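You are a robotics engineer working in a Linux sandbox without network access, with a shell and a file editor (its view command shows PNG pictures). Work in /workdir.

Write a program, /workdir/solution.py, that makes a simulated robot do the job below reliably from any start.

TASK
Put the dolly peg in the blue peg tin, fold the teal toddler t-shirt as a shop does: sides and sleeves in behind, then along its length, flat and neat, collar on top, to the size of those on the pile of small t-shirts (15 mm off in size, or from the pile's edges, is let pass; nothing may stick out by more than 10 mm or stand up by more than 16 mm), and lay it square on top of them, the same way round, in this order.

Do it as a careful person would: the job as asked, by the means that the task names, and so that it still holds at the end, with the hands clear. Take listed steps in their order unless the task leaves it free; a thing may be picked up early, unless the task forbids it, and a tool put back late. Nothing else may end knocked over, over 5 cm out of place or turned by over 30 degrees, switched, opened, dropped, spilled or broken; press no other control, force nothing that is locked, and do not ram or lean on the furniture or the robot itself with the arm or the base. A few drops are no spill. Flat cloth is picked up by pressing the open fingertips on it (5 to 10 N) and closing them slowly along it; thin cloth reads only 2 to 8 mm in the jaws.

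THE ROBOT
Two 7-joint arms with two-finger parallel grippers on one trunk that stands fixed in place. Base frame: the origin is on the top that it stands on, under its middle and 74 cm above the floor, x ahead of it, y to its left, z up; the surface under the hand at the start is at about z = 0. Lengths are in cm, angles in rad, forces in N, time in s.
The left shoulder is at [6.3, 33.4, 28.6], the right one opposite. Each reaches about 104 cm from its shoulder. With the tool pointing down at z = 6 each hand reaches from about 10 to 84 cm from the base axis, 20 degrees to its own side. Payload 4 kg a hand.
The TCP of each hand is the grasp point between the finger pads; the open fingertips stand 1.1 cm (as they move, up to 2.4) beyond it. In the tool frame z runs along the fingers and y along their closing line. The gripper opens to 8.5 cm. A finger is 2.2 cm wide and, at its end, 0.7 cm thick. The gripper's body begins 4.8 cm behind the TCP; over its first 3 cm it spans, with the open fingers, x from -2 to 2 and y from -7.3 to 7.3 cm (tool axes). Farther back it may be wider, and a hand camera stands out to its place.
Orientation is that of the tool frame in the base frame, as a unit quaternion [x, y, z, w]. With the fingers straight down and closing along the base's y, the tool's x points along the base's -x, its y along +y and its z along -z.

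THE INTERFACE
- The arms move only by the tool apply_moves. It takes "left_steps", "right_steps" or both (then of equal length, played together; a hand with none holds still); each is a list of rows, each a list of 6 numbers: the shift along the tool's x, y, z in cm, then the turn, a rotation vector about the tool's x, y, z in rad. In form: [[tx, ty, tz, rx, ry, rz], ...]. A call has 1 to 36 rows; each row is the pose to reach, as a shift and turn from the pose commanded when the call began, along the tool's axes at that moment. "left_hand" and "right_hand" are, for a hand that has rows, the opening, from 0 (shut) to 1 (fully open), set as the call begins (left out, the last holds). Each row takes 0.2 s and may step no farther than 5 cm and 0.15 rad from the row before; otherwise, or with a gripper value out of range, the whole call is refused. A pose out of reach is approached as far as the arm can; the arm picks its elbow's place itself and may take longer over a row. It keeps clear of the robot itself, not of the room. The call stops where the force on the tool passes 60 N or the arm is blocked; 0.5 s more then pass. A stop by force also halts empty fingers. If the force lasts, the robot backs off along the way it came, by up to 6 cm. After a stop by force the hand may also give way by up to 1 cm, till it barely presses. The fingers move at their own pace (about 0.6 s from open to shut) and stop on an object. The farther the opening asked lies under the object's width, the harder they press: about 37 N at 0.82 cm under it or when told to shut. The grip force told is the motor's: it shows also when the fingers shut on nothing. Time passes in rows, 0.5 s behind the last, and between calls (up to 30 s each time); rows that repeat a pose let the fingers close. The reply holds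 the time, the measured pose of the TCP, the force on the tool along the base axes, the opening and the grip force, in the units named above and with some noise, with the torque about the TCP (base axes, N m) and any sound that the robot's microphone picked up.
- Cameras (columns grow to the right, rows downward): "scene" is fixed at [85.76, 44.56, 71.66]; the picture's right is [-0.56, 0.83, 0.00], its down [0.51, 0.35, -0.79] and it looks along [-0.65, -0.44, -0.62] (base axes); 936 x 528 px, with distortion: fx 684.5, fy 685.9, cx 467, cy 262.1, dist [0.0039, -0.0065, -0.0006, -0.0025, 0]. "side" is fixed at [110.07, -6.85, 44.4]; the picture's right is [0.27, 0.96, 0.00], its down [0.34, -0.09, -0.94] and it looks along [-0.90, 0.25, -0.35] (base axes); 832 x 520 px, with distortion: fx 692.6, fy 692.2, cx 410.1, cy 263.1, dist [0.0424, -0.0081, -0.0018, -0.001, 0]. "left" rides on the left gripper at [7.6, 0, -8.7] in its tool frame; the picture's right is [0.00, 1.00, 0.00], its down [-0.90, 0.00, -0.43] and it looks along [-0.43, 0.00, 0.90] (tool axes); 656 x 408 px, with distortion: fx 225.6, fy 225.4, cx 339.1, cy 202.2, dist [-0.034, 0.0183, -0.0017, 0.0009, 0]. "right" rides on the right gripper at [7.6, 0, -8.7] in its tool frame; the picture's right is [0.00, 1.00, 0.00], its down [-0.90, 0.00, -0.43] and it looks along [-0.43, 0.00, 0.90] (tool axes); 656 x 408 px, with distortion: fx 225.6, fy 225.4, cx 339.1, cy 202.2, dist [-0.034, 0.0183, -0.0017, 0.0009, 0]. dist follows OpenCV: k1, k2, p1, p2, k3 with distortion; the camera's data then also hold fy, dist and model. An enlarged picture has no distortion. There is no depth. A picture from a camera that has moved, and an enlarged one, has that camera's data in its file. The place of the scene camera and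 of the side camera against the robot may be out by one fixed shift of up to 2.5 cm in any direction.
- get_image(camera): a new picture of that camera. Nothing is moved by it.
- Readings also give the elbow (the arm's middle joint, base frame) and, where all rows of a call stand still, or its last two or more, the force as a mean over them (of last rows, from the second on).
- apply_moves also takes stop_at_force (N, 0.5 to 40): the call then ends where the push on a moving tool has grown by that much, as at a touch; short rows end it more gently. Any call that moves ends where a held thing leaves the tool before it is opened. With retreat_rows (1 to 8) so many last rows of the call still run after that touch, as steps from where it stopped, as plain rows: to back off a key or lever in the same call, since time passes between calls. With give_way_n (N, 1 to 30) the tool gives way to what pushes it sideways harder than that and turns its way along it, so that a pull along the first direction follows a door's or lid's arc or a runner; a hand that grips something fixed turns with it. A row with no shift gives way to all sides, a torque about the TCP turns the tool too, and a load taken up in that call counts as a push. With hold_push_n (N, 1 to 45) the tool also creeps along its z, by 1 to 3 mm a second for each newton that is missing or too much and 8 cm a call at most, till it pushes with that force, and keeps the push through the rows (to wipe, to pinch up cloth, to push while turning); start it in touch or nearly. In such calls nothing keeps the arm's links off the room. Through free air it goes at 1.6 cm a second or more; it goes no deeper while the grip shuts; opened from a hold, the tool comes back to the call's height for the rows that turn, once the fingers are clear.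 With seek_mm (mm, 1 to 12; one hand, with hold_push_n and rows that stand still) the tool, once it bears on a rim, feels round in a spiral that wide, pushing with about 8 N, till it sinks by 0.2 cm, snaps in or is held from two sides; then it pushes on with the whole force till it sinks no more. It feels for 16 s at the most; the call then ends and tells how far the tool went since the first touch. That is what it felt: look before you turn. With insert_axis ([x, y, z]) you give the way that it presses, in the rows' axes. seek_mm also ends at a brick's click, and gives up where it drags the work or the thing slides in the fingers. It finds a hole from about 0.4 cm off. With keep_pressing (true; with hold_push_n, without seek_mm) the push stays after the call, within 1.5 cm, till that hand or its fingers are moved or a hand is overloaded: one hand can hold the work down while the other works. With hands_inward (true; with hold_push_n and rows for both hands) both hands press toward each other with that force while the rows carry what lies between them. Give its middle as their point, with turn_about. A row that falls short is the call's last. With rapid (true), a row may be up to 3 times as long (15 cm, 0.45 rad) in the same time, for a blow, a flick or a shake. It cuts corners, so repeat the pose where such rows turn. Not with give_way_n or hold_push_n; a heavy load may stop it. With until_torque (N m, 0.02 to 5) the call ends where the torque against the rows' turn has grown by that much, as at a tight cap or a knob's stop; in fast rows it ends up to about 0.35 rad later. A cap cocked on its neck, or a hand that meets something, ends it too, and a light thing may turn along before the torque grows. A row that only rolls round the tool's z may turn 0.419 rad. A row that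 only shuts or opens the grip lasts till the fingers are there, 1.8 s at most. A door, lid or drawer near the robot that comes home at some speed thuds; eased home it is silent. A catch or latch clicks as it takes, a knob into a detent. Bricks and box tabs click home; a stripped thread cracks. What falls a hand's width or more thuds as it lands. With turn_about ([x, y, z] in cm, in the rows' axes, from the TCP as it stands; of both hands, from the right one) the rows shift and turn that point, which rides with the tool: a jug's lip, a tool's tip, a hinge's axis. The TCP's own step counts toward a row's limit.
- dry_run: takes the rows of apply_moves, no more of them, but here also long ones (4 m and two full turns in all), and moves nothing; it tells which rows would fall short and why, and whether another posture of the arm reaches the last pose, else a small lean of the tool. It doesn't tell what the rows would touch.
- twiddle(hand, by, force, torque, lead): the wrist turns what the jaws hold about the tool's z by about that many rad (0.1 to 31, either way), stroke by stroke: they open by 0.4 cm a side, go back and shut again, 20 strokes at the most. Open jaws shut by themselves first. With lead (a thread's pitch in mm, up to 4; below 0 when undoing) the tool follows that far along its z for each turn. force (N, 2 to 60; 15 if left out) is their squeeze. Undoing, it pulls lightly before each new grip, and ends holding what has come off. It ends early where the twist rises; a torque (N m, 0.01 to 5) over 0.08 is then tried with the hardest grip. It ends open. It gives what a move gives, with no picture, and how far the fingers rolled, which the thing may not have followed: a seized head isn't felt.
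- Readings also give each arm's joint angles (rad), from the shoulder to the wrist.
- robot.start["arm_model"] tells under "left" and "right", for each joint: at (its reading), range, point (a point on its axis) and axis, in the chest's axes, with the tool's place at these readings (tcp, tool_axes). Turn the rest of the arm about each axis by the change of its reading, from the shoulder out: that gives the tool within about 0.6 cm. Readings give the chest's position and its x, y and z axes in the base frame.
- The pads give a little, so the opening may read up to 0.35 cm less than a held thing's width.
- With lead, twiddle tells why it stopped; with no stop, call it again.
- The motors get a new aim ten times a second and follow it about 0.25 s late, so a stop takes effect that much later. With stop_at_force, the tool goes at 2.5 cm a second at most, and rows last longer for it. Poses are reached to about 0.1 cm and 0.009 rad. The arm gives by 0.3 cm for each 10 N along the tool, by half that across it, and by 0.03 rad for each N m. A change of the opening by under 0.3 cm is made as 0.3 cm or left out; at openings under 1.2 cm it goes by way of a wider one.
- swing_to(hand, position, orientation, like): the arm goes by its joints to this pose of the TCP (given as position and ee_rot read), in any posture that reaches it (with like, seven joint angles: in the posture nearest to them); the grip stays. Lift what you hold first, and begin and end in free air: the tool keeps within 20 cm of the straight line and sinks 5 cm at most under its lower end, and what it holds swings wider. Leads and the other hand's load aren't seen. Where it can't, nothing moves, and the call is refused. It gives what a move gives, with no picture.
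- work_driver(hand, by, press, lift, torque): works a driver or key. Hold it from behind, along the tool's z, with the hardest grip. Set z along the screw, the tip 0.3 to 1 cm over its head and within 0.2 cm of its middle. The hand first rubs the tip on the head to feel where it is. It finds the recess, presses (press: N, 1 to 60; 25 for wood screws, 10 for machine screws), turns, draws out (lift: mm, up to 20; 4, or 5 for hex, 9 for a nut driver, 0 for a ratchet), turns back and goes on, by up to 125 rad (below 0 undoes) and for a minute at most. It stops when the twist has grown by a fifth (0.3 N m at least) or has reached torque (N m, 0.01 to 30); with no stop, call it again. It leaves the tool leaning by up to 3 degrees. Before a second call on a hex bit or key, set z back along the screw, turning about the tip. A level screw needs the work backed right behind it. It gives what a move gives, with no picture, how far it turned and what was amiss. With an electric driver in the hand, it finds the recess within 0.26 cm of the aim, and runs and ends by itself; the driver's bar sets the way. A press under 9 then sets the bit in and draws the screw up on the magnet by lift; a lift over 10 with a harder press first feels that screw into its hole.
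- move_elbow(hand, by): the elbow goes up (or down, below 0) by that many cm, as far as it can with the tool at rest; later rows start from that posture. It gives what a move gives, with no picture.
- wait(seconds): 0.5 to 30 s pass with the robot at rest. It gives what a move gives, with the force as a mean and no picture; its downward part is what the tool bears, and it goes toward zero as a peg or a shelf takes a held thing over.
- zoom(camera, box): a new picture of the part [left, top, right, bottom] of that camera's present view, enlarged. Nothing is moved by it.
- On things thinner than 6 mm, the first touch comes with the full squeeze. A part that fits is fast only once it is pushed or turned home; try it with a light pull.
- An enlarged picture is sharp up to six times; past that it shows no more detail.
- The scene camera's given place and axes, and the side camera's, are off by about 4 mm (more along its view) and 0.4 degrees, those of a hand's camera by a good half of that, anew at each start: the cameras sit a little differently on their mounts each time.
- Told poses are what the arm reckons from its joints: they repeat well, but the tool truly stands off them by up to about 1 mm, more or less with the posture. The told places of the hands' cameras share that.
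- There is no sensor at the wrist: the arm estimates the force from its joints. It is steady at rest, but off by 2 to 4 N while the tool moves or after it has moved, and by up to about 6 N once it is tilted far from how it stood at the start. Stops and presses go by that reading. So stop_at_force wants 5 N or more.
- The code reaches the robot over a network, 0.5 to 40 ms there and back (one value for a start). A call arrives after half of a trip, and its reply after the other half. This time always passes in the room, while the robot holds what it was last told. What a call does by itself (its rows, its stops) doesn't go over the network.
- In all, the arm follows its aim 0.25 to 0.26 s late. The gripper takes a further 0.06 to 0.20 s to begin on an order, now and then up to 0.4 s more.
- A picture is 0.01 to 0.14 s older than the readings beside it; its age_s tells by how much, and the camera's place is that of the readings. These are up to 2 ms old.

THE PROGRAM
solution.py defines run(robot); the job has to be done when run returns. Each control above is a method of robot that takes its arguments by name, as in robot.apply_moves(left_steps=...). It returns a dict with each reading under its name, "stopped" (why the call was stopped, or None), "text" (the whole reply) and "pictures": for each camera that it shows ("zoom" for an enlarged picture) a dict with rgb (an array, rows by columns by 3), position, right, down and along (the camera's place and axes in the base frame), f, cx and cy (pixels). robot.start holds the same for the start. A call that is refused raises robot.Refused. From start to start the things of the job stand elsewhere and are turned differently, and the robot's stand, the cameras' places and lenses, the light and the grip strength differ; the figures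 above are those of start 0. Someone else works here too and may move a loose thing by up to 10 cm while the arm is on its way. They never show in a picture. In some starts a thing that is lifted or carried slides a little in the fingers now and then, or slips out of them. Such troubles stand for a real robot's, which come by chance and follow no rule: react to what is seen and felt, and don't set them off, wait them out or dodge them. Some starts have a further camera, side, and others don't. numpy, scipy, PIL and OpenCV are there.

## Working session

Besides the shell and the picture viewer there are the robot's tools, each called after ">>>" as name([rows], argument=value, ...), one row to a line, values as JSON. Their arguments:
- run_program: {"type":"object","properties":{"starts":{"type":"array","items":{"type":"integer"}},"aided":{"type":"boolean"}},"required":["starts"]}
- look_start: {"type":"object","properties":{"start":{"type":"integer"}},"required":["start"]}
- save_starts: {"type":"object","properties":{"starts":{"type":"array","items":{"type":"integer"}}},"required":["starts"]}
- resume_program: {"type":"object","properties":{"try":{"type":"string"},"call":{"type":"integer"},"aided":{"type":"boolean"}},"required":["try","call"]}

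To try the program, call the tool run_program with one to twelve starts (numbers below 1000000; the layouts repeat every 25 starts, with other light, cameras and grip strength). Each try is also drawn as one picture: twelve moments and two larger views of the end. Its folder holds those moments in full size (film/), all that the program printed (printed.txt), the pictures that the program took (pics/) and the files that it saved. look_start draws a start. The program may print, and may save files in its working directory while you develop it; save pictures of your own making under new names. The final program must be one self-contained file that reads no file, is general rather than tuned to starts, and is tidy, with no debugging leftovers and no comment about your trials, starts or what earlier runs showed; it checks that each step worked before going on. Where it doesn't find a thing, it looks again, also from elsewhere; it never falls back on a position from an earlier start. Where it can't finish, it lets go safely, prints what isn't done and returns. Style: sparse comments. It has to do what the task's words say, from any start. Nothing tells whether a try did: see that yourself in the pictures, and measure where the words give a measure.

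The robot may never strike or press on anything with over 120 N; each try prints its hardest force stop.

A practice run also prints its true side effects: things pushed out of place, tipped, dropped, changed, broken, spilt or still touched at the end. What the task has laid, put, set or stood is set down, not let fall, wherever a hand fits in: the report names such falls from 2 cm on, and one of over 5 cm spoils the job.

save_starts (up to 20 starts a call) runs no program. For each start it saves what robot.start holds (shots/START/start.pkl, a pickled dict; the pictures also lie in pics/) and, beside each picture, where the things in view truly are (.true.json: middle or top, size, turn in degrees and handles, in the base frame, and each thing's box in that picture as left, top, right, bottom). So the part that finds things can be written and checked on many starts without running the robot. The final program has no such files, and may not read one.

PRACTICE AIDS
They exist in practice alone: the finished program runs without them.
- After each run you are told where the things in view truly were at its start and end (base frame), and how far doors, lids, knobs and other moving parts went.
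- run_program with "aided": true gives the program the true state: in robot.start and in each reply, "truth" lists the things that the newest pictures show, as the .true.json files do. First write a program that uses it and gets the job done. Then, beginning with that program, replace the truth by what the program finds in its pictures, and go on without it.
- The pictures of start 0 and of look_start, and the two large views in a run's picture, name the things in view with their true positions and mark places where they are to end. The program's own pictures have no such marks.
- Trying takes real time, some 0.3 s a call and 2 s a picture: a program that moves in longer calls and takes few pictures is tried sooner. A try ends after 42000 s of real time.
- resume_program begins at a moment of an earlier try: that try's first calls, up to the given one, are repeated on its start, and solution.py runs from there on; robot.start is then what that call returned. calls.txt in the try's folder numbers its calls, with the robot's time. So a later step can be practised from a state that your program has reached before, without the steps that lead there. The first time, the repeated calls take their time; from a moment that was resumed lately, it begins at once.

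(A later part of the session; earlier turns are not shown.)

```bash
cd /workdir && cat src/b_see.py src/c_shirt.py
```

```text
class Grid:
    """A patch of the level plane as seen from above: rows run along -x, columns along -y."""

    def __init__(self, centre, half, scale):
        self.scale = scale
        self.corner = xy(centre) + half
        self.shape = tuple(np.broadcast_to(np.round(2 * np.asarray(half) * scale).astype(int), 2))

    def places(self, cells):
        return self.corner - (np.asarray(cells) + 0.5) / self.scale

    def cells(self, places):
        return (self.corner - np.asarray(places)) * self.scale - 0.5

    def all_places(self):
        return self.places(np.moveaxis(np.indices(self.shape), 0, -1))

    def sample(self, field, places, outside):
        cells = np.moveaxis(self.cells(places), -1, 0)
        return ndimage.map_coordinates(field, cells, order=1, cval=outside, output=float)

    def disc(self, radius):
        n = 2 * max(1, round(radius * self.scale)) + 1
        return cv2.getStructuringElement(cv2.MORPH_ELLIPSE, (n, n))

    def opened(self, mask, radius):
        return cv2.morphologyEx(mask.astype(np.uint8), cv2.MORPH_OPEN, self.disc(radius)) > 0

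    def closed(self, mask, radius):
        return cv2.morphologyEx(mask.astype(np.uint8), cv2.MORPH_CLOSE, self.disc(radius)) > 0

    def grown(self, mask, radius):
        return cv2.dilate(mask.astype(np.uint8), self.disc(radius)) > 0

    def depth(self, mask):
        """Distance to the mask's edge, above zero inside it."""
        inside, outside = (cv2.distanceTransform(m.astype(np.uint8), cv2.DIST_L2, 0) for m in (mask, ~mask))
        return np.clip(np.where(mask, inside - 0.5, 0.5 - outside) / self.scale, -200, 200)

    def blobs(self, mask, least):
        labels, n = ndimage.label(mask)
        sizes = np.bincount(labels.ravel(), minlength=n + 1)[1:] / self.scale ** 2
        return [ndimage.binary_fill_holes(labels == i + 1) for i in np.argsort(-sizes) if sizes[i] >= least]

    def area(self, mask):
        return mask.sum() / self.scale ** 2

    def outline(self, mask):
        found = cv2.findContours(mask.astype(np.uint8), cv2.RETR_EXTERNAL, cv2.CHAIN_APPROX_NONE)[0]
        return self.places(max(found, key=len)[:, 0, ::-1])

    def middle(self, mask):
        return self.places(ndimage.center_of_mass(mask))

    def box(self, mask):
        """The least rectangle round the mask: its frame, headed along its length, and its width and length."""
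        centre, size, angle = cv2.minAreaRect(self.outline(mask).astype(np.float32))
        angle = math.radians(angle + (90 if size[1] > size[0] else 0))
        return Frame(np.array(centre), angle), np.sort(size) + 1 / self.scale

    def hull(self, mask):
        return self.filled(cv2.convexHull(self.outline(mask).astype(np.float32))[:, 0])

    def filled(self, polygon):
        mask = np.zeros(self.shape, np.uint8)
        return cv2.fillPoly(mask, [np.round(self.cells(polygon)[:, ::-1] * 16).astype(np.int32)], 1, shift=4) > 0


def tints(rgb):
    """Green against red, and blue against green."""
    f = np.log(rgb.astype(np.float32) + 2)
    return f[..., 1] - f[..., 0], f[..., 2] - f[..., 1]


class View:
    """A picture laid onto a grid at height z; its tints are told against the table's."""

    def __init__(self, picture, grid, z, table):
        self.grid = grid
        self.table_is = table  # DEV
        places = grid.all_places()
        uv = np.nan_to_num(project(picture, np.dstack([places, np.full(grid.shape, z)])), nan=-9).astype(np.float32)
        h, w = picture["rgb"].shape[:2]
        self.seen = (uv[..., 0] > 1) & (uv[..., 0] < w - 2) & (uv[..., 1] > 1) & (uv[..., 1] < h - 2)
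        self.rgb = cv2.remap(np.asarray(picture["rgb"], np.float32), uv[..., 0], uv[..., 1], cv2.INTER_LINEAR)
        soft = cv2.GaussianBlur(self.rgb, (0, 0), 1.0)
        u, v = tints(soft)
        self.u, self.v, self.light = u - table[0], v - table[1], soft[..., 1] / table[2]
        self.clipped = soft[..., 0] > 247

    def table(self):
        return self.seen & (self.u > -0.075) & ((self.u < 0.1) | self.clipped & (self.u < 0.25)) & (np.abs(self.v) < 0.17)

    def coloured(self):
        """Neither the table's colour nor the grey of the robot, nor a blend of the two."""
        return self.seen & (self.light > 0.25) & ((self.u < -0.11) | (np.abs(self.v - 1.55 * self.u) > 0.33))

    def teal(self):
        return self.seen & (self.u > 0.34) & (self.v > 0.45 * self.u) & (self.v < 1.05 * self.u) & (self.light > 0.15)

    def printed(self):
        """White or yellow, as the print on the shirt's front."""
        return self.seen & (self.light > 0.9) & (self.u > -0.05) & (self.u < 0.4) & ((self.u > 0.12) | (self.v < -0.15))

    def blue(self):
        return self.seen & (self.u > 0.25) & (self.v > 0.57) & (self.v > 1.2 * self.u)

    def red(self):
        return self.seen & (self.u < -0.2) & (self.v > 0.2)


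def table_colour(picture):
    """The commonest wood colour of the top ahead of the robot, and how much of it is washed out."""
    rgb = View(picture, Grid((32, 0), np.array([22, 30]), 2), 0, (0, 0, 1)).rgb.reshape(-1, 3)
    u, v = tints(rgb)
    wood = (rgb[:, 1] > 40) & (u < 0.02) & (u > -0.45) & (v < -0.1)
    if wood.sum() < 200:
        return (-0.25, -0.43, 130.0), 1.0
    return (np.median(u[wood]), np.median(v[wood]), np.median(rgb[wood, 1])), float(np.mean(rgb[:, 1] > 245))


TABLE = Grid((35, 0), np.array([45, 70]), 2)
Thing = namedtuple("Thing", "frame size")


def rectangle(size):
    return np.array([[-1, 1], [1, 1], [1, -1], [-1, -1]]) * np.asarray(size) / 2


def patches(grid, mask, least):
    return grid.blobs(grid.closed(grid.opened(mask, 0.2), 0.4), least)


def find_tin(view, on_top):
    for mask in patches(view.grid, view.blue(), 40):
        frame, size = view.grid.box(mask)
        if 5 < size[0] < 14 and 11 < size[1] < 22 and on_top(frame.centre):
            return Thing(frame, size)
    return None


def find_pile(view, on_top):
    """The top shirt of the pile, headed toward its collar, where the shoulders leave the corners bare."""
    for mask in patches(view.grid, view.red(), 150):
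        frame, size = view.grid.box(mask)
        if 15 < size[0] and size[1] < 24 and view.grid.area(mask) > 0.8 * size.prod() and on_top(frame.centre):
            bare = norm(view.grid.outline(mask)[:, None] - frame.place(rectangle(size))).min(0)
            quarter = int(np.argmax(np.minimum(bare, np.roll(bare, -1)) + [0.2, 0, 0.2, 0]))
            return Thing(Frame(frame.centre, frame.angle - quarter * math.pi / 2), size[::-1] if quarter % 2 else size)
    return None


def peg_kernels(scale, angle):
    """A peg's quarters as filters: light wood, a dark slot, and a shadow round it."""
    size = 12 * scale + 1
    across, length = np.moveaxis(Frame(0, angle).local(Grid((0, 0), size / scale / 2, 3 * scale).all_places()), -1, 0)
    beyond = np.maximum(np.abs(across) - 0.7, np.abs(length) - 4.5)
    shade = np.select([beyond > 0, (np.abs(across) < 0.17) & (length < 1)], [-0.5, -1.0], 1.0)
    for a, b in itertools.product((1, -1), repeat=2):
        part = (beyond < 0.7) & (a * across > 0) & (b * length > 0)
        kernel = np.where(part, shade - shade[part].mean(), 0).astype(np.float32)
        yield cv2.resize(kernel * 18 / np.abs(kernel).sum(), (size, size), interpolation=cv2.INTER_AREA)


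def find_peg(view, within):
    """The likeliest place of the peg, and its contrast."""
    grid, angles = view.grid, np.arange(48) * math.pi / 24
    light, wood = np.log(view.rgb[..., 1] + 2), view.table().astype(np.float32)
    share, ground = (cv2.GaussianBlur(f, (0, 0), 2 * grid.scale) for f in (wood, wood * light))
    light = np.clip(light - ground / (share + 1e-3), -0.7, 0.4)
    quarters = np.array([[cv2.filter2D(light, -1, k) for k in peg_kernels(grid.scale, a)] for a in angles])
    hidden = grid.opened(~view.seen | (view.light < 0.3), 0.5)
    scores = (2 * quarters.min(1) + quarters.mean(1)) / 3 * (within & (share > 0.7) & (grid.depth(hidden) < -2.5))
    best = np.unravel_index(scores.argmax(), scores.shape)
    return Frame(grid.places(best[1:]), angles[best[0]]), scores[best]


def find_shirt(view):
    """The teal patch, with its print."""
    grid = view.grid
    for teal in patches(grid, view.teal(), 60):
        return patches(grid, teal | grid.hull(teal) & view.printed(), 0)[0]
    return None


def relief(pictures, grid, levels):
    """The height at which the weave matches best between the pictures, at each place; nan where that is unclear."""
    def weave(picture, z):
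        light = np.log(View(picture, grid, z, (0, 0, 1)).rgb[..., 1] + 2)
        fine = cv2.GaussianBlur(light, (0, 0), 0.8) - cv2.GaussianBlur(light, (0, 0), 0.33 * grid.scale)
        return fine / np.sqrt(cv2.GaussianBlur(fine ** 2, (0, 0), 0.3 * grid.scale) + 1e-5)

    match = np.array([np.mean([cv2.GaussianBlur(a * b, (0, 0), 0.5 * grid.scale)
                               for a, b in itertools.combinations([weave(p, z) for p in pictures], 2)], 0) for z in levels])
    heights = levels[match.argmax(0)]
    smooth = np.abs(heights - ndimage.median_filter(heights, int(1.5 * grid.scale))) < 0.4
    return np.where(smooth & (match.max(0) > 0.3), heights, np.nan)


class Room:
    """What is known of the top: where it ends, what stands on it, and how much room there is at each place."""

    LOW, TALL = 4.3, 16.0

    def __init__(self, posts):
        self.to_posts = np.min([norm(TABLE.all_places() - p) for p in posts], 0) - 5.5
        self.inside = self.to_tin = self.to_pile = self.to_low = self.to_others = np.full(TABLE.shape, 99.0)
        self.tin = self.pile = None

    def learn(self, views):
        shirt = np.any([mask for mask in map(find_shirt, views) if mask is not None] + [self.inside > 999], 0)
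        taken = np.any([TABLE.opened(v.coloured(), 0.5) for v in views], 0) & ~TABLE.grown(shirt, 1.5)
        bare = TABLE.closed(np.any([v.table() for v in views], 0) & ~taken | shirt, 0.5)
        parts = TABLE.blobs(TABLE.opened(bare, 1.5), 500)
        if not parts:
            raise Trouble("the table top is not made out")
        top = TABLE.hull(parts[0])
        self.inside = TABLE.depth(top)
        for view in views:
            self.follow(view)
        self.to_others = -TABLE.depth(TABLE.opened(top & ~bare & (self.to_posts > 8) & (self.to_low > 4), 1.0))

    def on_top(self, p):
        return TABLE.sample(self.inside, [p], -99)[0] > -2

    def follow(self, view, least=3.0):
        """Keeps track of the tin and the pile, if they are seen to have moved by at least that much."""
        def newer(old, new):
            return new if new and (not old or norm(new.frame.centre - old.frame.centre) >= least) else old

        self.tin, self.pile = newer(self.tin, find_tin(view, self.on_top)), newer(self.pile, find_pile(view, self.on_top))
        self.to_tin, self.to_pile = (-TABLE.depth(TABLE.filled(thing.frame.place(rectangle(thing.size + 0.6)))) if thing
                                     else np.full(TABLE.shape, 99.0) for thing in (self.tin, self.pile))
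        self.to_low = np.minimum(self.to_tin, self.to_pile)

    def hazard(self):
        """How bad each place is for cloth to lie on."""
        kinds = ((self.inside, 9, 0.1), (self.to_posts, 5, 0.1), (self.to_pile, 3, 0.03), (self.to_tin, 3, 0.08),
                 (self.to_others - 2, 9, 0.1), (TABLE.all_places()[..., 0], 9, 0.03))
        return sum(weight * np.clip(1.5 - distance, 0, most) ** 2 for distance, most, weight in kinds)

    def footing(self, points):
        """How bad it is to plan a pinch at these points, given that the cloth may come to lie a little off."""
        clear = np.min([self.inside + 1, self.to_tin, np.maximum(self.to_pile, 1.5 - self.to_pile), self.to_others], 0)
        return TABLE.sample(np.clip(5.5 - clear, 0, 6) ** 2 + 3 * (self.to_pile < 0), points, 40).sum(-1)

    def ground(self, places):
        """The height of cloth that is draped over the low things."""
        return np.clip(self.LOW - 0.4 - 1.2 * TABLE.sample(self.to_low, places, 99), 0, self.LOW - 0.4)

    def stood_on(self, keys):
        """The keys of a move, raised where its pinch is on the pile or its fingers pass over the low things."""
        on_pile = TABLE.sample(self.to_pile, keys[1][..., :2], 99) < 0.5
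        rises = [on_pile * (self.LOW - 0.2)] * 2
        rises += [(TABLE.sample(self.to_low, q[..., :2], 99) < 3) * np.maximum(0, self.LOW + 0.9 - q[..., 2]) for q in keys[2:]]
        return [q + pose((0, 0), rise, 0) for q, rise in zip(keys, rises)]

    def headroom(self, points):
        low, others = (TABLE.sample(field, points[..., :2], 99) for field in (self.to_low, self.to_others))
        z = points[..., 2]
        return np.min([z + 0.5, np.maximum(z - self.LOW, low - 1), np.maximum(z - self.TALL, others)], 0)


HEM, CUFF = np.array([14.5, -18.5]), np.array([22.4, 10.0])
HEM_OUT, CUFF_OUT = unit([1.0, -1.0]), unit([1.0, 0.2])
HALF = np.array([HEM, (14.3, 3.8), (18.0, 3.0), CUFF, (12.3, 15.8), (5.9, 18.6), (4.8, 19.8), (2.5, 18.7), (0, 18.4)])
PATTERN = np.vstack([HALF, HALF[-2::-1] * [-1, 1]])
SHEET = Grid((0, 0), 60, 4)
PATTERN_DEPTH = SHEET.depth(SHEET.filled(PATTERN)) - 0.1
Tip = namedtuple("Tip", "point out merit")
Block = namedtuple("Block", "frame size ragged")


def dense(polygon, step):
    return np.vstack([np.linspace(a, b, int(norm(b - a) / step) + 1, endpoint=False)
                      for a, b in zip(polygon, np.roll(polygon, -1, 0))])


class Crease(namedtuple("Crease", "angle offset")):
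    """A line across the pattern; what lies beyond it is turned over."""

    def beyond(self, p):
        return dot(p, along(self.angle)) - self.offset

    def mirrored(self, p):
        return p - 2 * self.beyond(p)[..., None] * along(self.angle)

    def folded(self, p):
        return np.where(self.beyond(p)[..., None] > 0, self.mirrored(p), p)

    def depth(self, p):
        layers = SHEET.sample(PATTERN_DEPTH, [p, self.mirrored(p)], -30)
        return np.minimum(-self.beyond(p), layers.max(0))


NO_CREASE = Crease(0.0, 50.0)


class Lie(namedtuple("Lie", "frame crease misfit")):
    """How the shirt lies, if it is flat but for one crease."""

    def place(self, p):
        return self.frame.place(self.crease.folded(p))

    def under(self, place):
        """The points of the pattern that lie at a place, one for each layer."""
        p = self.frame.local(place)
        layers = np.array([p, self.crease.mirrored(p)])
        depths = SHEET.sample(PATTERN_DEPTH, layers, -30)
        return layers[depths >= min(-1.5, depths.max())]

    def covered(self, p):
        """How deep the pattern's point p lies inside the other layer."""
        return SHEET.sample(PATTERN_DEPTH, [self.crease.mirrored(p)], -30)[0]


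class Catalogue:
    """The pattern's outlines under all single creases, to be matched at any turn."""

    RADII, TURNS = np.arange(4, 28, 1.5), np.arange(72) * math.pi / 36

    def __init__(self):
        self.polar = self.RADII[:, None, None] * along(self.TURNS)
        cells = Grid((0, 0), 30, 1).all_places()
        self.creases = [Crease(a, d) for a in self.TURNS[::2] for d in np.arange(0, 24, 2.0)]
        self.middles = [cells[c.depth(cells) > 0].mean(0) for c in self.creases]
        self.shapes = np.array([self.signature(c.depth(m + self.polar)) for c, m in zip(self.creases, self.middles)])

    def signature(self, depth):
        return np.clip(depth, -2, 2) * np.sqrt(self.RADII)[:, None]

    def guesses(self, cloth, count):
        seen = self.signature(cloth.depth(Frame(cloth.middle, 0.0).place(self.polar)))
        overlap = np.fft.irfft((np.fft.rfft(seen) * np.fft.rfft(self.shapes).conj()).sum(1))
        cost = (self.shapes ** 2).sum((1, 2)) - 2 * overlap.max(1)
        for i in np.argsort(cost)[:count]:
            angle = self.TURNS[overlap[i].argmax()]
            yield np.r_[cloth.middle - Frame(0, angle).way(self.middles[i]), angle, self.creases[i]]


class Cloth:
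    """The shirt as seen from above."""

    def __init__(self, view, mask):
        self.view = view  # DEV
        self.grid, self.mask, self.places = view.grid, mask, view.grid.all_places()
        self.area, self.middle = self.grid.area(mask), self.grid.middle(mask)
        self.edge, self.field = self.grid.outline(mask), self.grid.depth(mask)
        self.shade = ndimage.gaussian_gradient_magnitude(np.log(view.rgb[..., 1] + 2), 0.15 * self.grid.scale) * self.grid.scale
        self.print_area = self.grid.area(self.grid.opened(view.printed() & (self.field > 0.5), 0.25))

    def depth(self, p):
        return self.grid.sample(self.field, p, -20)

    def extreme(self, way, near, within):
        """The point of the outline that lies farthest along way, near a place."""
        gaps = norm(self.edge - near)
        edge = self.edge[gaps <= max(within, gaps.min())]
        reach = edge @ way
        return edge[reach > reach.max() - 0.15].mean(0)

    def rim(self, near, inward):
        """Where the cloth begins, going inward past a place."""
        line = near + np.linspace(-3, 4, 71)[:, None] * inward
        inside = self.depth(line) > 0
        return line[inside.argmax()] if inside.any() else near

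    def tip(self, way, near, within):
        """A corner of the outline. A sharp one with no other edges near it is likely a single layer."""
        point = self.extreme(way, near, within)
        gaps = norm(self.places - point)
        out = unit(point - self.places[self.mask & (gaps < 3.5)].mean(0))
        inner = self.shade[(self.field > 0.55) & (gaps < 4)]
        rough = np.percentile(inner, 90) if len(inner) else 1.0
        return Tip(point, out, -10 * max(self.mask[gaps < 3].mean(), 0.24) - 3 * rough)

    def tips(self):
        disc = self.grid.disc(3.0).astype(np.float32)
        share = self.grid.sample(cv2.filter2D(self.mask.astype(np.float32), -1, disc / disc.sum()), self.edge, 1)
        found = []
        for p in self.edge[np.argsort(share)[:np.count_nonzero(share < 0.42)]]:
            if all(norm(p - tip.point) > 4 for tip in found):
                found.append(self.tip(unit(p - self.places[self.mask & (norm(self.places - p) < 3.5)].mean(0)), p, 1.5))
        return found

    def lie(self, catalogue):
        edge, rim = self.edge[::6], dense(PATTERN, 1.5)

        def misses(x):
            frame, crease = Frame(x[:2], x[2]), Crease(*x[3:])
            return np.r_[crease.depth(frame.local(edge)), np.minimum(self.depth(frame.place(crease.folded(rim))), 0)]

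        fits = [optimize.least_squares(misses, x, loss="cauchy", f_scale=0.5, x_scale=[1, 1, 0.05, 0.05, 1], max_nfev=30)
                for x in catalogue.guesses(self, 14)]
        best = min(fits, key=lambda fit: fit.cost)
        x = best.x
        crease = Crease(*x[3:]) if Crease(*x[3:]).beyond(PATTERN).max() > 2.5 else NO_CREASE
        return Lie(Frame(x[:2], x[2]), crease, np.minimum(np.abs(best.fun), 3).sum() / len(edge))

    def block(self, angle):
        """The folded shirt as a rectangle headed about that way, and how far anything sticks out of it."""
        for _ in range(3):
            frame = Frame(self.middle, angle)
            x, y = frame.local(self.edge).T
            band = (y > y.min() + 2) & (y < y.max() - 4.5)
            sides = [band & (k * x > 0) for k in (-1, 1)]
            if min(side.sum() for side in sides) < 20:
                return Block(frame, np.zeros(2), 99.0)
            angle -= np.mean([np.polyfit(y[side], x[side], 1)[0] for side in sides])
        low = np.array([np.median(x[sides[0]]), np.median(y[(y < 0) & (np.abs(x) < 0.7 * x.max())])])
        high = np.array([np.median(x[sides[1]]), y.max()])
        ragged = max(low[0] - x.min(), x.max() - high[0], low[1] - y.min())
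        return Block(Frame(frame.place((low + high) / 2), frame.angle), high - low, ragged)
```

```bash
cd /workdir; grep LT runs/030_start452/log.txt; cat runs/030_start452/printed.txt | tail -5; tail -5 runs/030_start452/log.txt
```

```text
LT 0.3 0 0.55 actual [0.3, -0.0] w 0.24 0.24 F 8.8 8.6
LT 0.55 0 0.55 actual [0.55, -0.0] w 0.24 0.24 F 9.5 9.7
LT 0 0.25 0.55 actual [-0.0, 0.25] w 0.24 0.24 F 8.7 8.5
LT 0 -0.25 0.55 actual [0.0, -0.25] w 0.2 0.2 F 8.8 5.0
LT 0 0.45 0.55 actual [-0.0, 0.34] w 0.0 0.0 F 8.5 0.9
LT 0 -0.45 0.55 actual [-0.0, -0.45] w 0.0 0.0 F 5.3 0.9
LT 0.35 0.25 0.55 actual [0.35, 0.25] w 0.0 0.0 F 11.2 5.2
LT -0.35 -0.25 0.55 actual [-0.34, -0.25] w 0.17 0.17 F 10.6 9.4
LT 0.3 0 0.1 actual [0.28, -0.0] w 0.24 0.24 F 10.6 11.6
LT 0.55 0 0.1 actual [0.55, -0.0] w 0.24 0.24 F 11.3 13.8
LT 0 0.25 0.1 actual [-0.01, 0.24] w 0.0 0.0 F 7.3 1.0
LT 0 -0.25 0.1 actual [0.0, -0.25] w 0.2 0.2 F 6.1 8.7
LT 0 0.45 0.1 actual [-0.0, 0.34] w 0.0 0.0 F 6.4 0.1
LT 0 -0.45 0.1 actual [-0.0, -0.45] w 0.17 0.17 F 4.8 7.0
LT 0.35 0.25 0.1 actual [0.21, 0.18] w 0.0 0.0 F 13.3 13.7
LT -0.35 -0.25 0.1 actual [-0.35, -0.25] w 0.2 0.2 F 10.1 11.7
LT 0.3 0 0.55 actual [0.3, -0.0] w 0.2 0.2 F 4.7 5.8
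LT 0.55 0 0.55 actual [0.55, -0.0] w 0.27 0.27 F 13.2 12.7
LT 0 0.25 0.55 actual [-0.15, 0.28] w 0.0 0.0 F 9.3 0.2
LT 0 -0.25 0.55 actual [-0.0, -0.25] w 0.2 0.2 F 12.7 6.7
LT 0 0.45 0.55 actual [-0.01, 0.45] w 0.03 0.03 F 5.9 10.5
LT 0 -0.45 0.55 actual [0.0, -0.45] w 0.0 0.0 F 6.4 8.5
LT 0.35 0.25 0.55 actual [0.82, 0.16] w 0.24 0.24 F 19.7 15.8
LT -0.35 -0.25 0.55 actual [-0.35, -0.25] w 0.03 0.03 F 10.1 6.1
LT 0.3 0 0.1 actual [0.3, -0.0] w 0.2 0.2 F 9.4 11.9
LT 0.55 0 0.1 actual [0.55, -0.0] w 0.31 0.27 F 16.3 14.6
LT 0 0.25 0.1 actual [-0.01, 0.25] w 0.0 0.0 F 5.4 2.2
LT 0 -0.25 0.1 actual [-0.0, -0.25] w 0.0 0.0 F 8.9 4.8
LT 0 0.45 0.1 actual [-0.23, 0.31] w 0.0 0.0 F 18.1 9.6
LT 0 -0.45 0.1 actual [0.0, -0.45] w 0.17 0.2 F 6.2 8.3
LT 0.35 0.25 0.1 actual [0.36, 0.26] w 0.2 0.2 F 7.9 9.3
LT -0.35 -0.25 0.1 actual [-0.18, -0.24] w 0.2 0.2 F 11.1 6.8
LT 0.3 0 0.55 actual [0.3, -0.0] w 0.2 0.2 F 7.3 8.6
LT 0.55 0 0.55 actual [-0.55, -0.0] w 0.2 0.2 F 13.0 13.3
LT 0 0.25 0.55 actual [0.01, 0.25] w 0.2 0.2 F 7.6 4.0
LT 0 -0.25 0.55 actual [0.0, -0.25] w 0.03 0.03 F 9.1 5.9
LT 0 0.45 0.55 actual [-0.08, 0.42] w 0.07 0.07 F 5.8 7.4
LT 0 -0.45 0.55 actual [-0.0, -0.45] w 0.17 0.17 F 7.1 4.7
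LT no route
LT -0.35 -0.25 0.55 actual [-0.35, -0.25] w 0.17 0.14 F 10.3 10.8
LT no route
LT 0.55 0 0.1 actual [0.55, -0.0] w 0.24 0.24 F 20.0 24.8
LT 0 0.25 0.1 actual [0.58, 0.11] w 0.44 0.41 F 27.0 28.4
Not finished (tested): the t-shirt is not neatly folded on the pile.
   CANNOT right hand would fall short: row 16 (row 16: the arm would meet the other arm; short by 2.1 cm and 0.035 rad; no clear posture reaches the last pose from here; it does with the tool turned by [0.052, 0.244, 0.07] rad about the base axes) {'left': [46.0, 51.0, 26.0, 3.6, 0.0, 0.0], 'right': [9.1, 24.4, 6.0, 7.6, 0.3, 0.2]}
   CANNOT right hand would fall short: row 16 (row 16: the arm would meet the other arm; short by 5.1 cm and 0.052 rad; no clear posture reaches the last pose from here; it does with the tool turned by [0.052, 0.244, 0.07] rad about the base axes) {'left': [46.0, 51.0, 26.0, 3.6, 0.0, 0.0], 'right': [9.1, 24.4, 6.0, 7.6, 0.3, 0.2]}
   CANNOT right hand would fall short: row 1 (row 1: the arm would meet the other arm; short by 5.7 cm and 0.175 rad; no clear posture reaches the last pose from here; it does with the tool turned by [0.087, 0.244, 0.052] rad about the base axes) {'right': [9.1, 24.4, 0.0, 4.3, 0.0, 0.2]}
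LT 0 0.25 0.1 actual [0.58, 0.11] w 0.44 0.41 F 27.0 28.4
end 3678
```

```bash
cd /workdir && cat dev/tops.py dev/pick.py; python3 dev/tops.py 030 1 12 165 450 451 453 457 467
```

```text
import sys,glob,cv2,numpy as np,re
run=sys.argv[1]; lo,hi=int(sys.argv[2]),int(sys.argv[3]); w=int(sys.argv[4]) if len(sys.argv)>4 else 260
dirs=sorted(glob.glob(f'/workdir/runs/{run}_start*'),key=lambda d:int(d.split('start')[1]))
if len(sys.argv)>5: dirs=[d for d in dirs if d.split('start')[1] in sys.argv[5].split(',')]
rows=[]
for d in dirs:
    fs={int(re.search(r'top(\d+)',f).group(1)):f for f in glob.glob(d+'/top*.jpg')}; r=[]
    for i in range(lo,hi+1):
        j=i if i>0 else max(fs,default=0)+i
        im=cv2.resize(cv2.imread(fs[j]),(w,w),interpolation=cv2.INTER_AREA) if j in fs else np.zeros((w,w,3),np.uint8)
        if j in fs:
            t=d.split('start')[1]+' '+fs[j].split('/top')[1][:-4]
            cv2.putText(im,t,(3,w-6),0,.45,(0,0,0),3); cv2.putText(im,t,(3,w-6),0,.45,(0,255,255),1)
        r.append(im)
    rows.append(np.hstack(r))
k=max(1,2000//rows[0].shape[1])
while len(rows)%k: rows.append(rows[0]*0)
cv2.imwrite('/workdir/v/s.jpg',np.vstack([np.hstack(rows[i:i+k]) for i in range(0,len(rows),k)]),[1,88])
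import sys,glob,cv2,numpy as np,re
# pick.py RUN width cols  start:n,start:n,... | stage
run=sys.argv[1]; w=int(sys.argv[2]); k=int(sys.argv[3]); fs=[]
for a in sys.argv[4].split(','):
    if ':' in a:
        s,n=a.split(':'); fs+=glob.glob(f'/workdir/runs/{run}_start{s}/top{n}_*.jpg')
    else: fs+=sorted(glob.glob(f'/workdir/runs/{run}_start*/top*_{a}.jpg'),key=lambda f:[int(x) for x in re.findall(r'\d+',f)])
ims=[]
for f in fs:
    im=cv2.resize(cv2.imread(f),(w,w),interpolation=cv2.INTER_AREA); t=re.search(r'start(\d+)',f).group(1)+' '+f.split('/top')[1][:-4]
    cv2.putText(im,t,(3,w-6),0,.5,(0,0,0),3); cv2.putText(im,t,(3,w-6),0,.5,(0,255,255),1); ims.append(im)
while len(ims)%k: ims.append(ims[0]*0)
cv2.imwrite('/workdir/v/s.jpg',np.vstack([np.hstack(ims[i:i+k]) for i in range(0,len(ims),k)]),[1,90])
```

```bash
cd /workdir && python3 dev/tops.py 030 1 12 165 450,451,453,457,467,455,460,461,470
```

```text
(no output)
```

View /workdir/v/s.jpg

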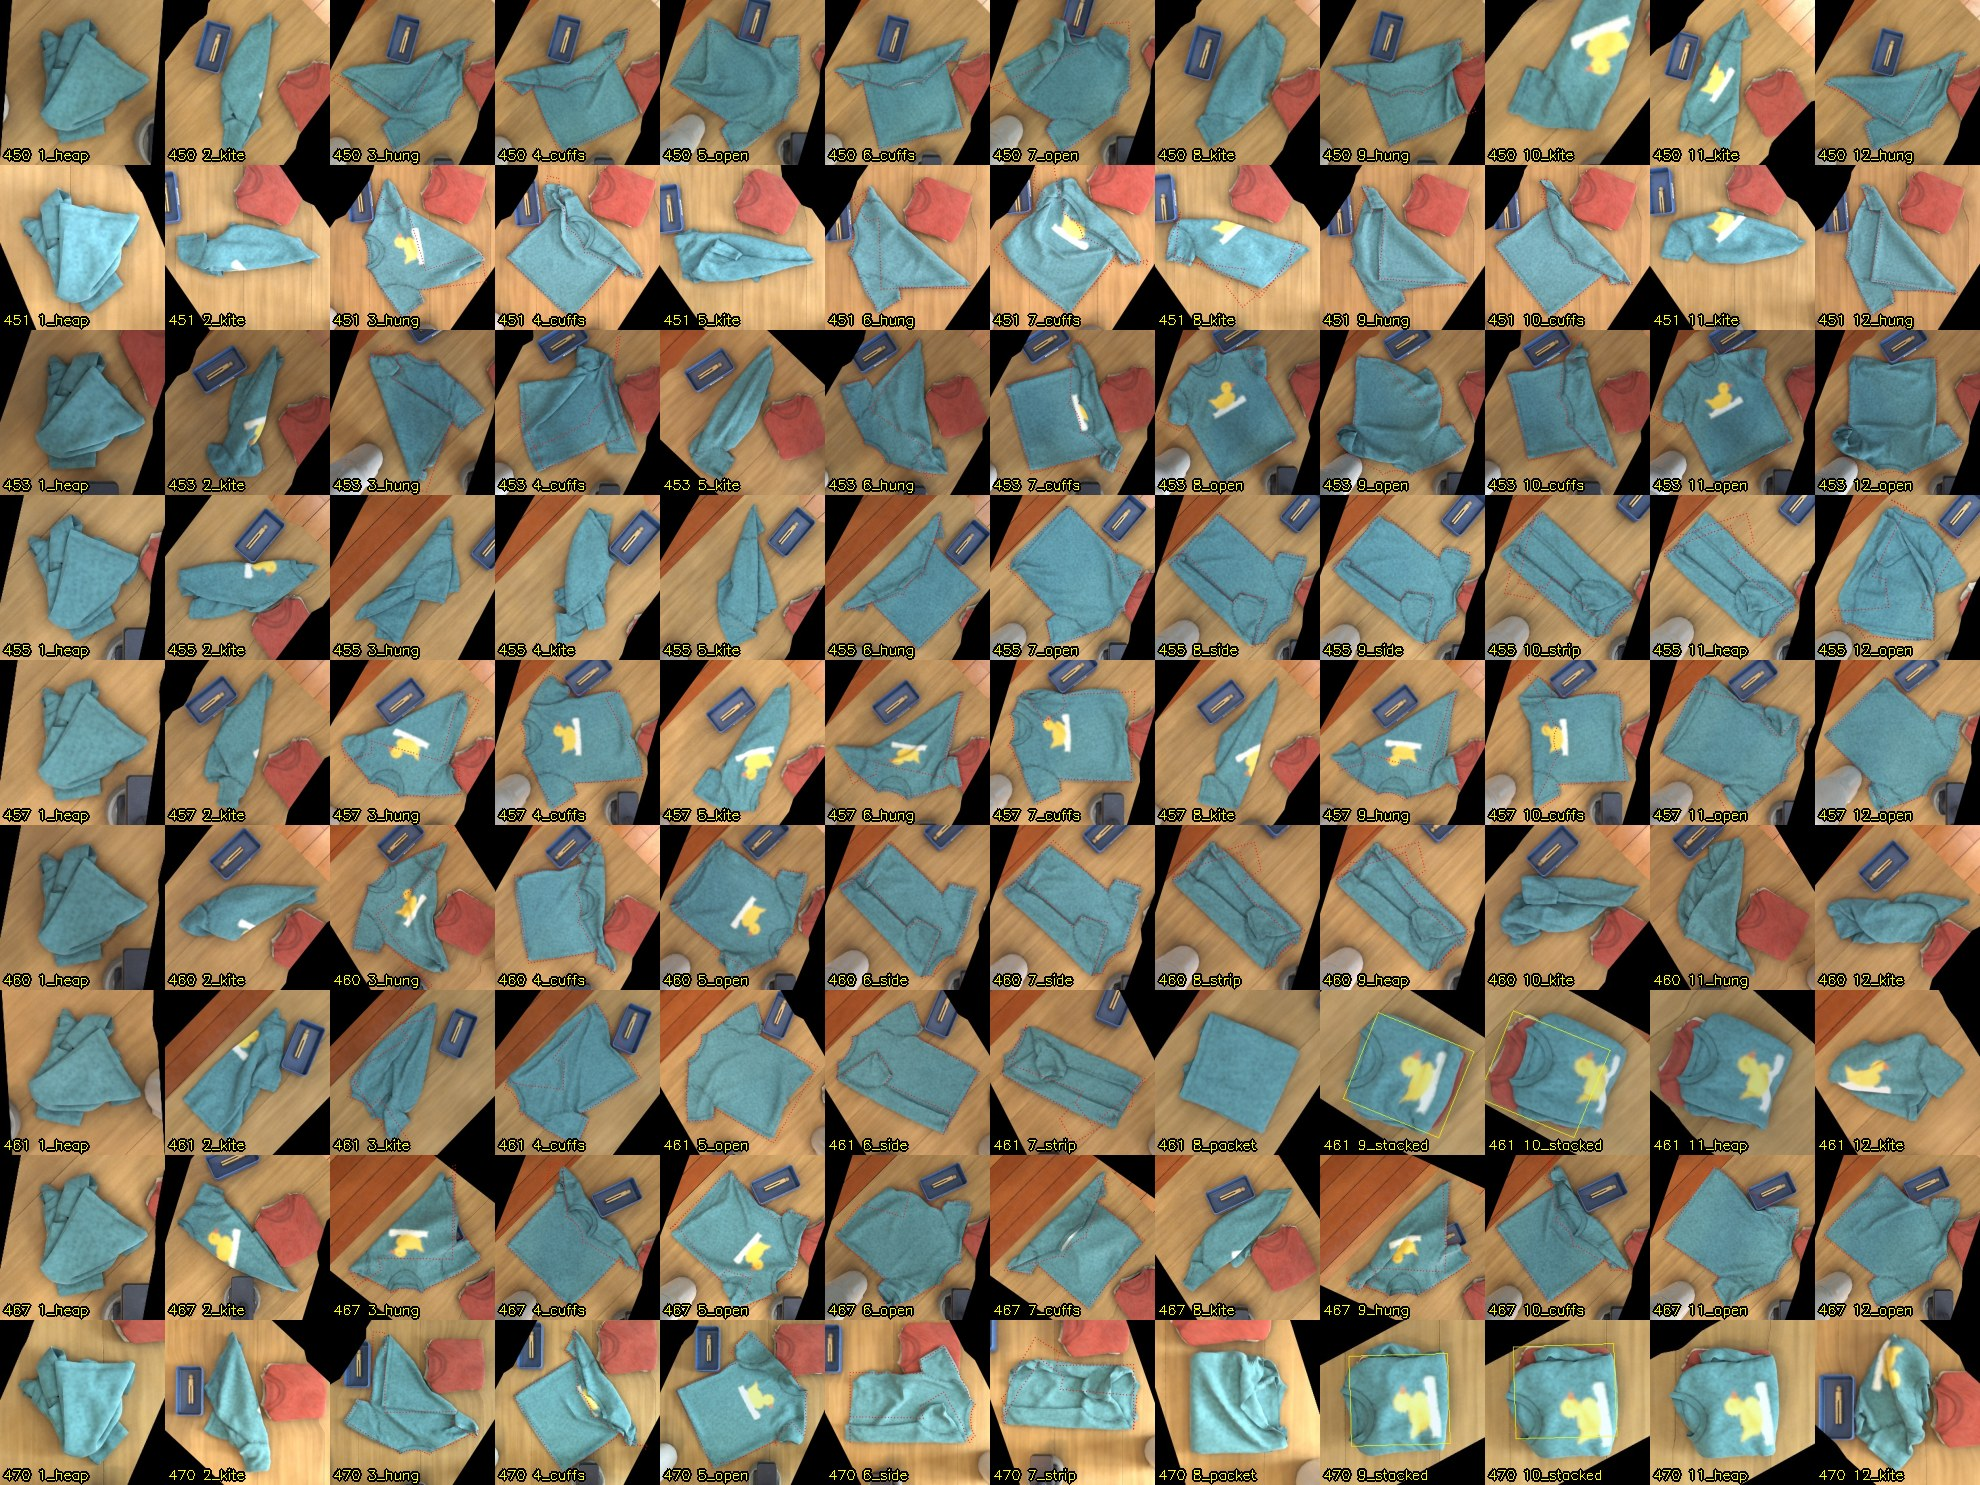

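```bash
cd /workdir && cat dev/lay.py; ls v; cat dev/mock.py; cat dev/mockall.sh
```

```text
import sys; sys.path.insert(0,'/workdir/dev'); sys.argv=['x']
import mock; from mock import *
ims=[]
for n in sorted(ROOMS):
    M=Mock(n); im=np.zeros(TABLE.shape+(3,),np.uint8)
    for poly,z,col in M.polys(): im[TABLE.filled(poly)]=col[::-1]
    im=cv2.resize(im,None,fx=1.5,fy=1.5,interpolation=cv2.INTER_AREA)
    px=lambda p:tuple(int(v) for v in (TABLE.cells(p)[::-1]*1.5))
    for p in ((6.3,33.4),(6.3,-33.4),(0,0)): cv2.circle(im,px(np.array(p)),16,(255,255,255),-1)
    cv2.arrowedLine(im,px(M.pile.centre),px(M.pile.place([0,9])),(0,255,255),1)
    for x in range(0,81,20): cv2.line(im,px(np.array([x,70])),px(np.array([x,-70])),(90,90,90),1)
    for y in range(-60,61,20): cv2.line(im,px(np.array([-10,y])),px(np.array([80,y])),(90,90,90),1)
    cv2.putText(im,f'{n}',(4,20),0,.7,(255,255,255),2); ims.append(im)
while len(ims)%5: ims.append(ims[0]*0)
cv2.imwrite('/workdir/v/s.jpg',np.vstack([np.hstack(ims[i:i+5]) for i in range(0,len(ims),5)]),[1,88])
free.pkl
lay.jpg
m0.jpg
m0.png
m1.png
m10.png
m11.png
m12.jpg
m12.png
m13.png
m14.png
m15.png
m16.png
m17.png
m18.jpg
m19.png
m2.png
m20.png
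m21.png
m22.png
m23.png
m24.jpg
m24.png
m3.png
m4.png
m5.png
m6.jpg
m6.png
m7.png
m8.png
m9.png
s.jpg
s1.jpg
t.jpg
top.jpg
import sys,os,pickle,time; sys.path.insert(0,'/workdir'); sys.path.insert(0,'/workdir/dev')
import numpy as np,cv2,math,glob
from scipy.spatial.transform import Rotation as Rot
exec(''.join(open(f).read() for f in sorted(glob.glob('/workdir/src/[a-y]_*.py'))))
ROOMS=pickle.load(open('/workdir/dev/rooms.pkl','rb'))
def log(*a):
    if 'reach' in a[0]: print(*a)
def fm(a,n=1): return np.round(a,n).tolist()
def keep(*a): pass
def relief(p,grid,levels):
    h=np.full(grid.shape,6.0); M=relief.M; M.nrel=getattr(M,'nrel',0)+1
    if M.nrel==1: h[np.abs(M.pile.local(grid.all_places())[...,0])>6]=7.5
    return h
TEAL=(115,170,175)
KINDS=[f'arm{i}' for i in range(5,18)]+[f'body{i}' for i in range(7,18)]+[f'own{i}' for i in range(10,18)]+[f'room{i}' for i in range(10,18)]+['near','far','wrist','out','twist','lean']
def kind(j): return 'cross' if j==0 else 'LR'[(j-1)//46]+':'+KINDS[(j-1)%46]
def layers(frame,crease):
    p=dense(PATTERN,0.5); b=crease.beyond(p)[:,None]; n=along(crease.angle); on=p-b*n
    out=[]
    for m,q in ((b[:,0]<0,p),(b[:,0]>0,crease.mirrored(p))):
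        if m.any():
            k=int(np.argmax(m&~np.roll(m,1))); out.append(frame.place(np.roll(q,-k,0)[np.roll(m,-k)]))
    return out
class Mock:
    class Refused(Exception): pass
    def __init__(s,n):
        s.start=pickle.load(open(f'/workdir/shots/{n}/start.pkl','rb')); s.room=ROOMS[n]; T=s.room['truth']
        s.st=dict(s.start); s.st['text']=''; s.st['stopped']=None; s.ncall=0; s.worst=0; s.worker=None
        F=lambda t,a=0:Frame(xy(T[t]['centre']),math.radians(T[t]['yaw']+a))
        s.tin,s.pile,s.peg=F('blue peg tin'),F('folded red t-shirt',90),F('dolly peg'); s.cloth=[s.room['heap']]; s.cz=0.5; s.print=None; s.pegz=1; s.q={}
        s.pegheld=None
        if 'notin' in sys.argv: s.tin=Frame(np.array([200.,0]),0)
    def rep(s,**k): s.ncall+=1; return dict(s.st,**k)
    def setp(s,h,p,r,q7=None):
        s.st[h+'_position']=[float(v) for v in p]; s.st[h+'_ee_rot']=list(r.as_quat())
        if q7 is not None: s.st[h+'_joint angles']=[0]*6+[q7]
        b=s.worker.bot; keep=b.last; b.last=s.st; q=b.measured(h); b.last=keep
        s.st[h+'_joint angles']=[0]*6+[SIGN[h]*float(b.arm[h].twist(q))]; s.q[h]=q
    def swing_to(s,hand,position,orientation,like):
        if s.st['time']>25: print('   SWING',hand,np.round(position))
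        s.setp(hand,np.array(position),Rot.from_quat(orientation),like[6]); s.st['time']+=6; return s.rep()
    def apply_moves(s,**k):
        hs=[h for h in SIDES if h+'_steps' in k]; n=len(k[hs[0]+'_steps']); assert 1<=n<=36 and all(len(k[h+'_steps'])==n for h in hs)
        assert all(h in hs for h in SIDES if h+'_hand' in k)
        base={h:(np.array(s.st[h+'_position']),Rot.from_quat(s.st[h+'_ee_rot'])) for h in hs}
        for h in hs:
            if h+'_hand' in k:
                w=k[h+'_hand']*8.5; s.st[h+'_width']=max(.3,w)
                if abs(w-0.9)<.01: s.st[h+'_width']=1.3; s.pegheld=h; print('   peg off',(s.peg.local(s.q[h][:2])).round(2))
                elif s.pegheld==h: s.pegheld=None; s.peg=Frame(s.q[h][:2],s.q[h][3]); print('   peg in tin at',s.tin.local(s.peg.centre).round(1),round(wrap(s.peg.angle-s.tin.angle),2))
        P=[]
        for i in range(n):
            for h in hs:
                r=np.array(k[h+'_steps'][i]); prev=np.array(k[h+'_steps'][i-1]) if i else np.zeros(6)
                a=(Rot.from_rotvec(prev[3:]).inv()*Rot.from_rotvec(r[3:])).magnitude()
                assert np.linalg.norm(r[:3]-prev[:3])<=5 and a<=.15,(prev,r,a)
                s.setp(h,base[h][0]+base[h][1].apply(r[:3]),base[h][1]*Rot.from_rotvec(r[3:]))
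            P.append([s.q[h] for h in SIDES])
        f=s.worker.planner.faults(np.array(P))
        if f.max()>3 and s.st['time']>0 and not (s.worker.room.tin and min(norm(q[:2]-s.tin.centre) for q in P[-1])<4):
            i,j=np.unravel_index(f.argmax(),f.shape); print('   FAULT',round(f.max(),1),kind(j),np.round(P[i],1).tolist())
        s.st['time']=round(s.st['time']+.2*n+.5,2); return s.rep()
    def dry_run(s,**k): return s.rep(text='every row is in reach')
    def cam(s,h):
        p,r=np.array(s.st[h+'_position']),Rot.from_quat(s.st[h+'_ee_rot'])
        return dict(position=p+r.apply([7.6,0,-8.7]),right=r.apply([0,1,0]),down=r.apply(unit([-.9,0,-.43])),along=r.apply(unit([-.43,0,.9])),f=225.6,cx=339.1,cy=202.2)
    def polys(s):
        yield s.room['top'],0,(200,158,104)
        for o in s.room['others']: yield o,1,(40,40,40)
        yield s.tin.place(rectangle((8,15))),3.2,(60,85,150)
        yield s.pile.place([(-8.6,-9.5),(8.6,-9.5),(8.6,7.5),(4.8,9.5),(-4.8,9.5),(-8.6,7.5)]),3.2,(190,90,80)
        if not s.pegheld and 'nopeg' not in sys.argv:
            if norm(s.peg.centre-s.tin.centre)>4: yield s.peg.place(rectangle((2.6,10.2))),1,(140,110,73)
            yield s.peg.place(rectangle((1.4,9))),1,(235,190,125); yield s.peg.place([(-.17,-4.5),(.17,-4.5),(.17,1),(-.17,1)]),1,(90,70,46)
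        for c in s.cloth: yield c,s.cz,TEAL
        if s.print is not None: yield s.print,s.cz,(240,240,235)
    def draw(s,pic):
        im=np.zeros((408,656,3),np.uint8); im[:]=(150,75,40)
        for poly,z,col in s.polys():
            poly=dense(np.asarray(poly),1.0); uv=project(pic,np.c_[poly,np.full(len(poly),z)+(s.worker.room.ground(poly) if z==.5 else 0)]); uv=uv[np.isfinite(uv).all(1)]
            if len(uv)>2: cv2.fillPoly(im,[np.clip(uv*8,-3e4,3e4).astype(np.int32)],col,cv2.LINE_AA,3)
        pic['rgb']=im; return pic
    def get_image(s,camera): return s.rep(pictures={camera:s.draw(s.cam(camera))})
    def zoom(s,camera,box):
        p=s.cam(camera); k=min(656/(box[2]-box[0]),408/(box[3]-box[1]))
        p.update(f=p['f']*k,cx=328+(p['cx']-(box[0]+box[2])/2)*k,cy=204+(p['cy']-(box[1]+box[3])/2)*k)
        return s.rep(pictures={'zoom':s.draw(p)})
def trial(n,seed=0,peg=True):
    M=Mock(n); relief.M=M; rng=np.random.default_rng(seed); W=Worker(M); M.worker=W; ims=[]; t0=time.time()
    for h in SIDES: M.q[h]=W.bot.cmd[h]
    handle=W.handle; got={}
    def h2(routes,*a):
        r=handle(routes,*a); got['r']=r[0]; return r
    W.handle=h2; pat=W.pat
    def p2(*a):
        ok=pat(*a)
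        if not ok: print('  pat: NO ROUTE')
        return ok
    W.pat=p2
    class SW(ShirtWork):
        hung=0
        def moves(self,stage,keys,frames,middle,costs=0.0):
            self.planner.tried.clear(); r=super().moves(stage,keys,frames,middle,costs)
            if not r:
                print(f'  {stage}: NO ROUTE'); self.fails=getattr(self,'fails',0)+1
                for f,p in sorted(self.planner.tried,key=lambda t:t[0].max())[:2]:
                    i,j=np.unravel_index(f.argmax(),f.shape); print('      best',round(float(f.max()),1),kind(j),'key',i,'of',len(p),np.round(p[i],1).tolist())
                if self.fails>4: raise Trouble('stuck')
            for m in r:
                i=int(np.argmin(np.abs(np.ravel(frames.angle)-m.frame.angle)))
                got[id(m)]=(middle,'' if np.ndim(costs)==0 else f'(ground {self.parts[1][i]-self.parts[2][i]-self.parts[3][i]:.0f} own {self.parts[2][i]:.0f} later {self.parts[3][i]:.0f})',m.cost-(costs[i] if np.ndim(costs) else 0))
            return r
        def make(self,moves,*a):
            ok=super().make(moves,*a); r=got['r']; t=time.time()-got.get('t',t0); 
            if not ok: return ok
            got['t']=time.time(); stage=r.stage; middle,parts,own=got[id(r)]
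            f=Frame(r.frame.centre-r.frame.way(middle),self.angle); M.print=None; M.cz=.5; w=self.width/2
            print(f'  {stage:7s} {own:5.1f} {parts} at {f.centre.round()} {math.degrees(f.angle):4.0f} hands {r.hands} pinch lean {norm(r.poses[1,r.hands,4:]).round(2)} max {norm(r.poses[:,r.hands,4:]).max(0).round(2)} end {norm(r.poses[-2,r.hands,4:]).round(2)} {t:.1f}s')
            if stage=='kite': M.cloth=[f.place([(0,1),(8,-24),(7,-35),(0,-44),(-7,-35),(-9,-22)])]
            if stage in('hung','cuffs'):
                self.hung+=1
                if stage=='hung':
                    k=rng.choice([-1,1]); a,b=CUFF*(k,1),HEM*(-k,1); nrm=unit(left_of(b-a))*rng.choice([-1,1]); cr=Crease(heading(nrm),a@nrm)
                    g=Frame(0,f.angle+math.pi/2-heading(nrm)); M.cloth=layers(Frame(f.centre-g.way((a+b)/2),g.angle),cr)
                else: M.cloth=layers(Frame(f.place([0,-9.7]),f.angle),Crease(math.pi/2,9.7))
            if stage=='open':
                M.cloth=[f.place(PATTERN)]
                if rng.random()<.5: M.print=f.place(rectangle((10,7))+(0,4))
            if stage=='side':
                M.cloth=layers(f,side_crease(-np.sign(middle[0]),w))
            if stage=='strip': M.cloth=[f.place(np.clip(PATTERN,(-w,-99),(w,99)))]
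            if stage=='packet':
                g=Frame(f.place([0,38.3/2-19.8]),f.angle); M.cloth=[g.place(np.clip(PATTERN,(-w,19.8-self.length),(w,99)))]; M.cz=1
            if stage=='stacked':
                w,L=self.size*(.5,1); g=Frame(f.place([0,L/2-19.8]),f.angle); M.cloth=[g.place(np.clip(PATTERN,(-w,19.8-L),(w,99)))]; M.cz=5.3; M.print=g.place(rectangle((10,7))+(0,4))
            im=np.zeros(TABLE.shape+(3,),np.uint8)
            for poly,z,col in M.polys(): im[TABLE.filled(poly)]=col[::-1]
            im[self.room.to_posts<0]=255
            for h,col in zip(r.hands,[[(0,255,255),(255,0,255)][h] for h in r.hands]):
                cv2.polylines(im,[TABLE.cells(r.poses[:,h,:2])[:,::-1].astype(np.int32)],False,col,1)
            im=im[10:,40:240].copy(); cv2.putText(im,f'{n} {stage} {r.cost:.0f}',(2,14),0,.5,(255,255,255),1); ims.append(im)
            if len(ims)>11: raise Trouble('too many')
            return ok
    try:
        shots=W.survey()
        if peg: PegWork(W).run(shots)
        else: M.peg=M.tin
        SW(W,shots).run(); res='done'
    except Trouble as e: res=f'TROUBLE {e}'
    print(n,res,'calls',M.ncall,'sim',round(M.st['time']),'cpu',round(time.time()-t0),flush=True)
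    return ims
if __name__=='__main__':
    L=[int(a) for a in sys.argv[2].split(',')] if len(sys.argv)>2 and sys.argv[2]!='all' else list(ROOMS)
    for n in L:
        print('layout',n); ims=trial(n,n,'nopeg' not in sys.argv); ims=(ims+[np.zeros((170,200,3),np.uint8)]*8)[:8]
        cv2.imwrite(f'/workdir/v/m{n}.png',np.hstack(ims))
cd /workdir; export OMP_NUM_THREADS=1 OPENBLAS_NUM_THREADS=1
python3 dev/mock.py x ${1:-0,1,2,3,4,5,6,7,8,9,10,11} $3 > /tmp/ma.txt 2>&1 &
python3 dev/mock.py x ${2:-12,13,14,15,16,17,19,20,21,22,23,24} $3 > /tmp/mb.txt 2>&1; wait
```

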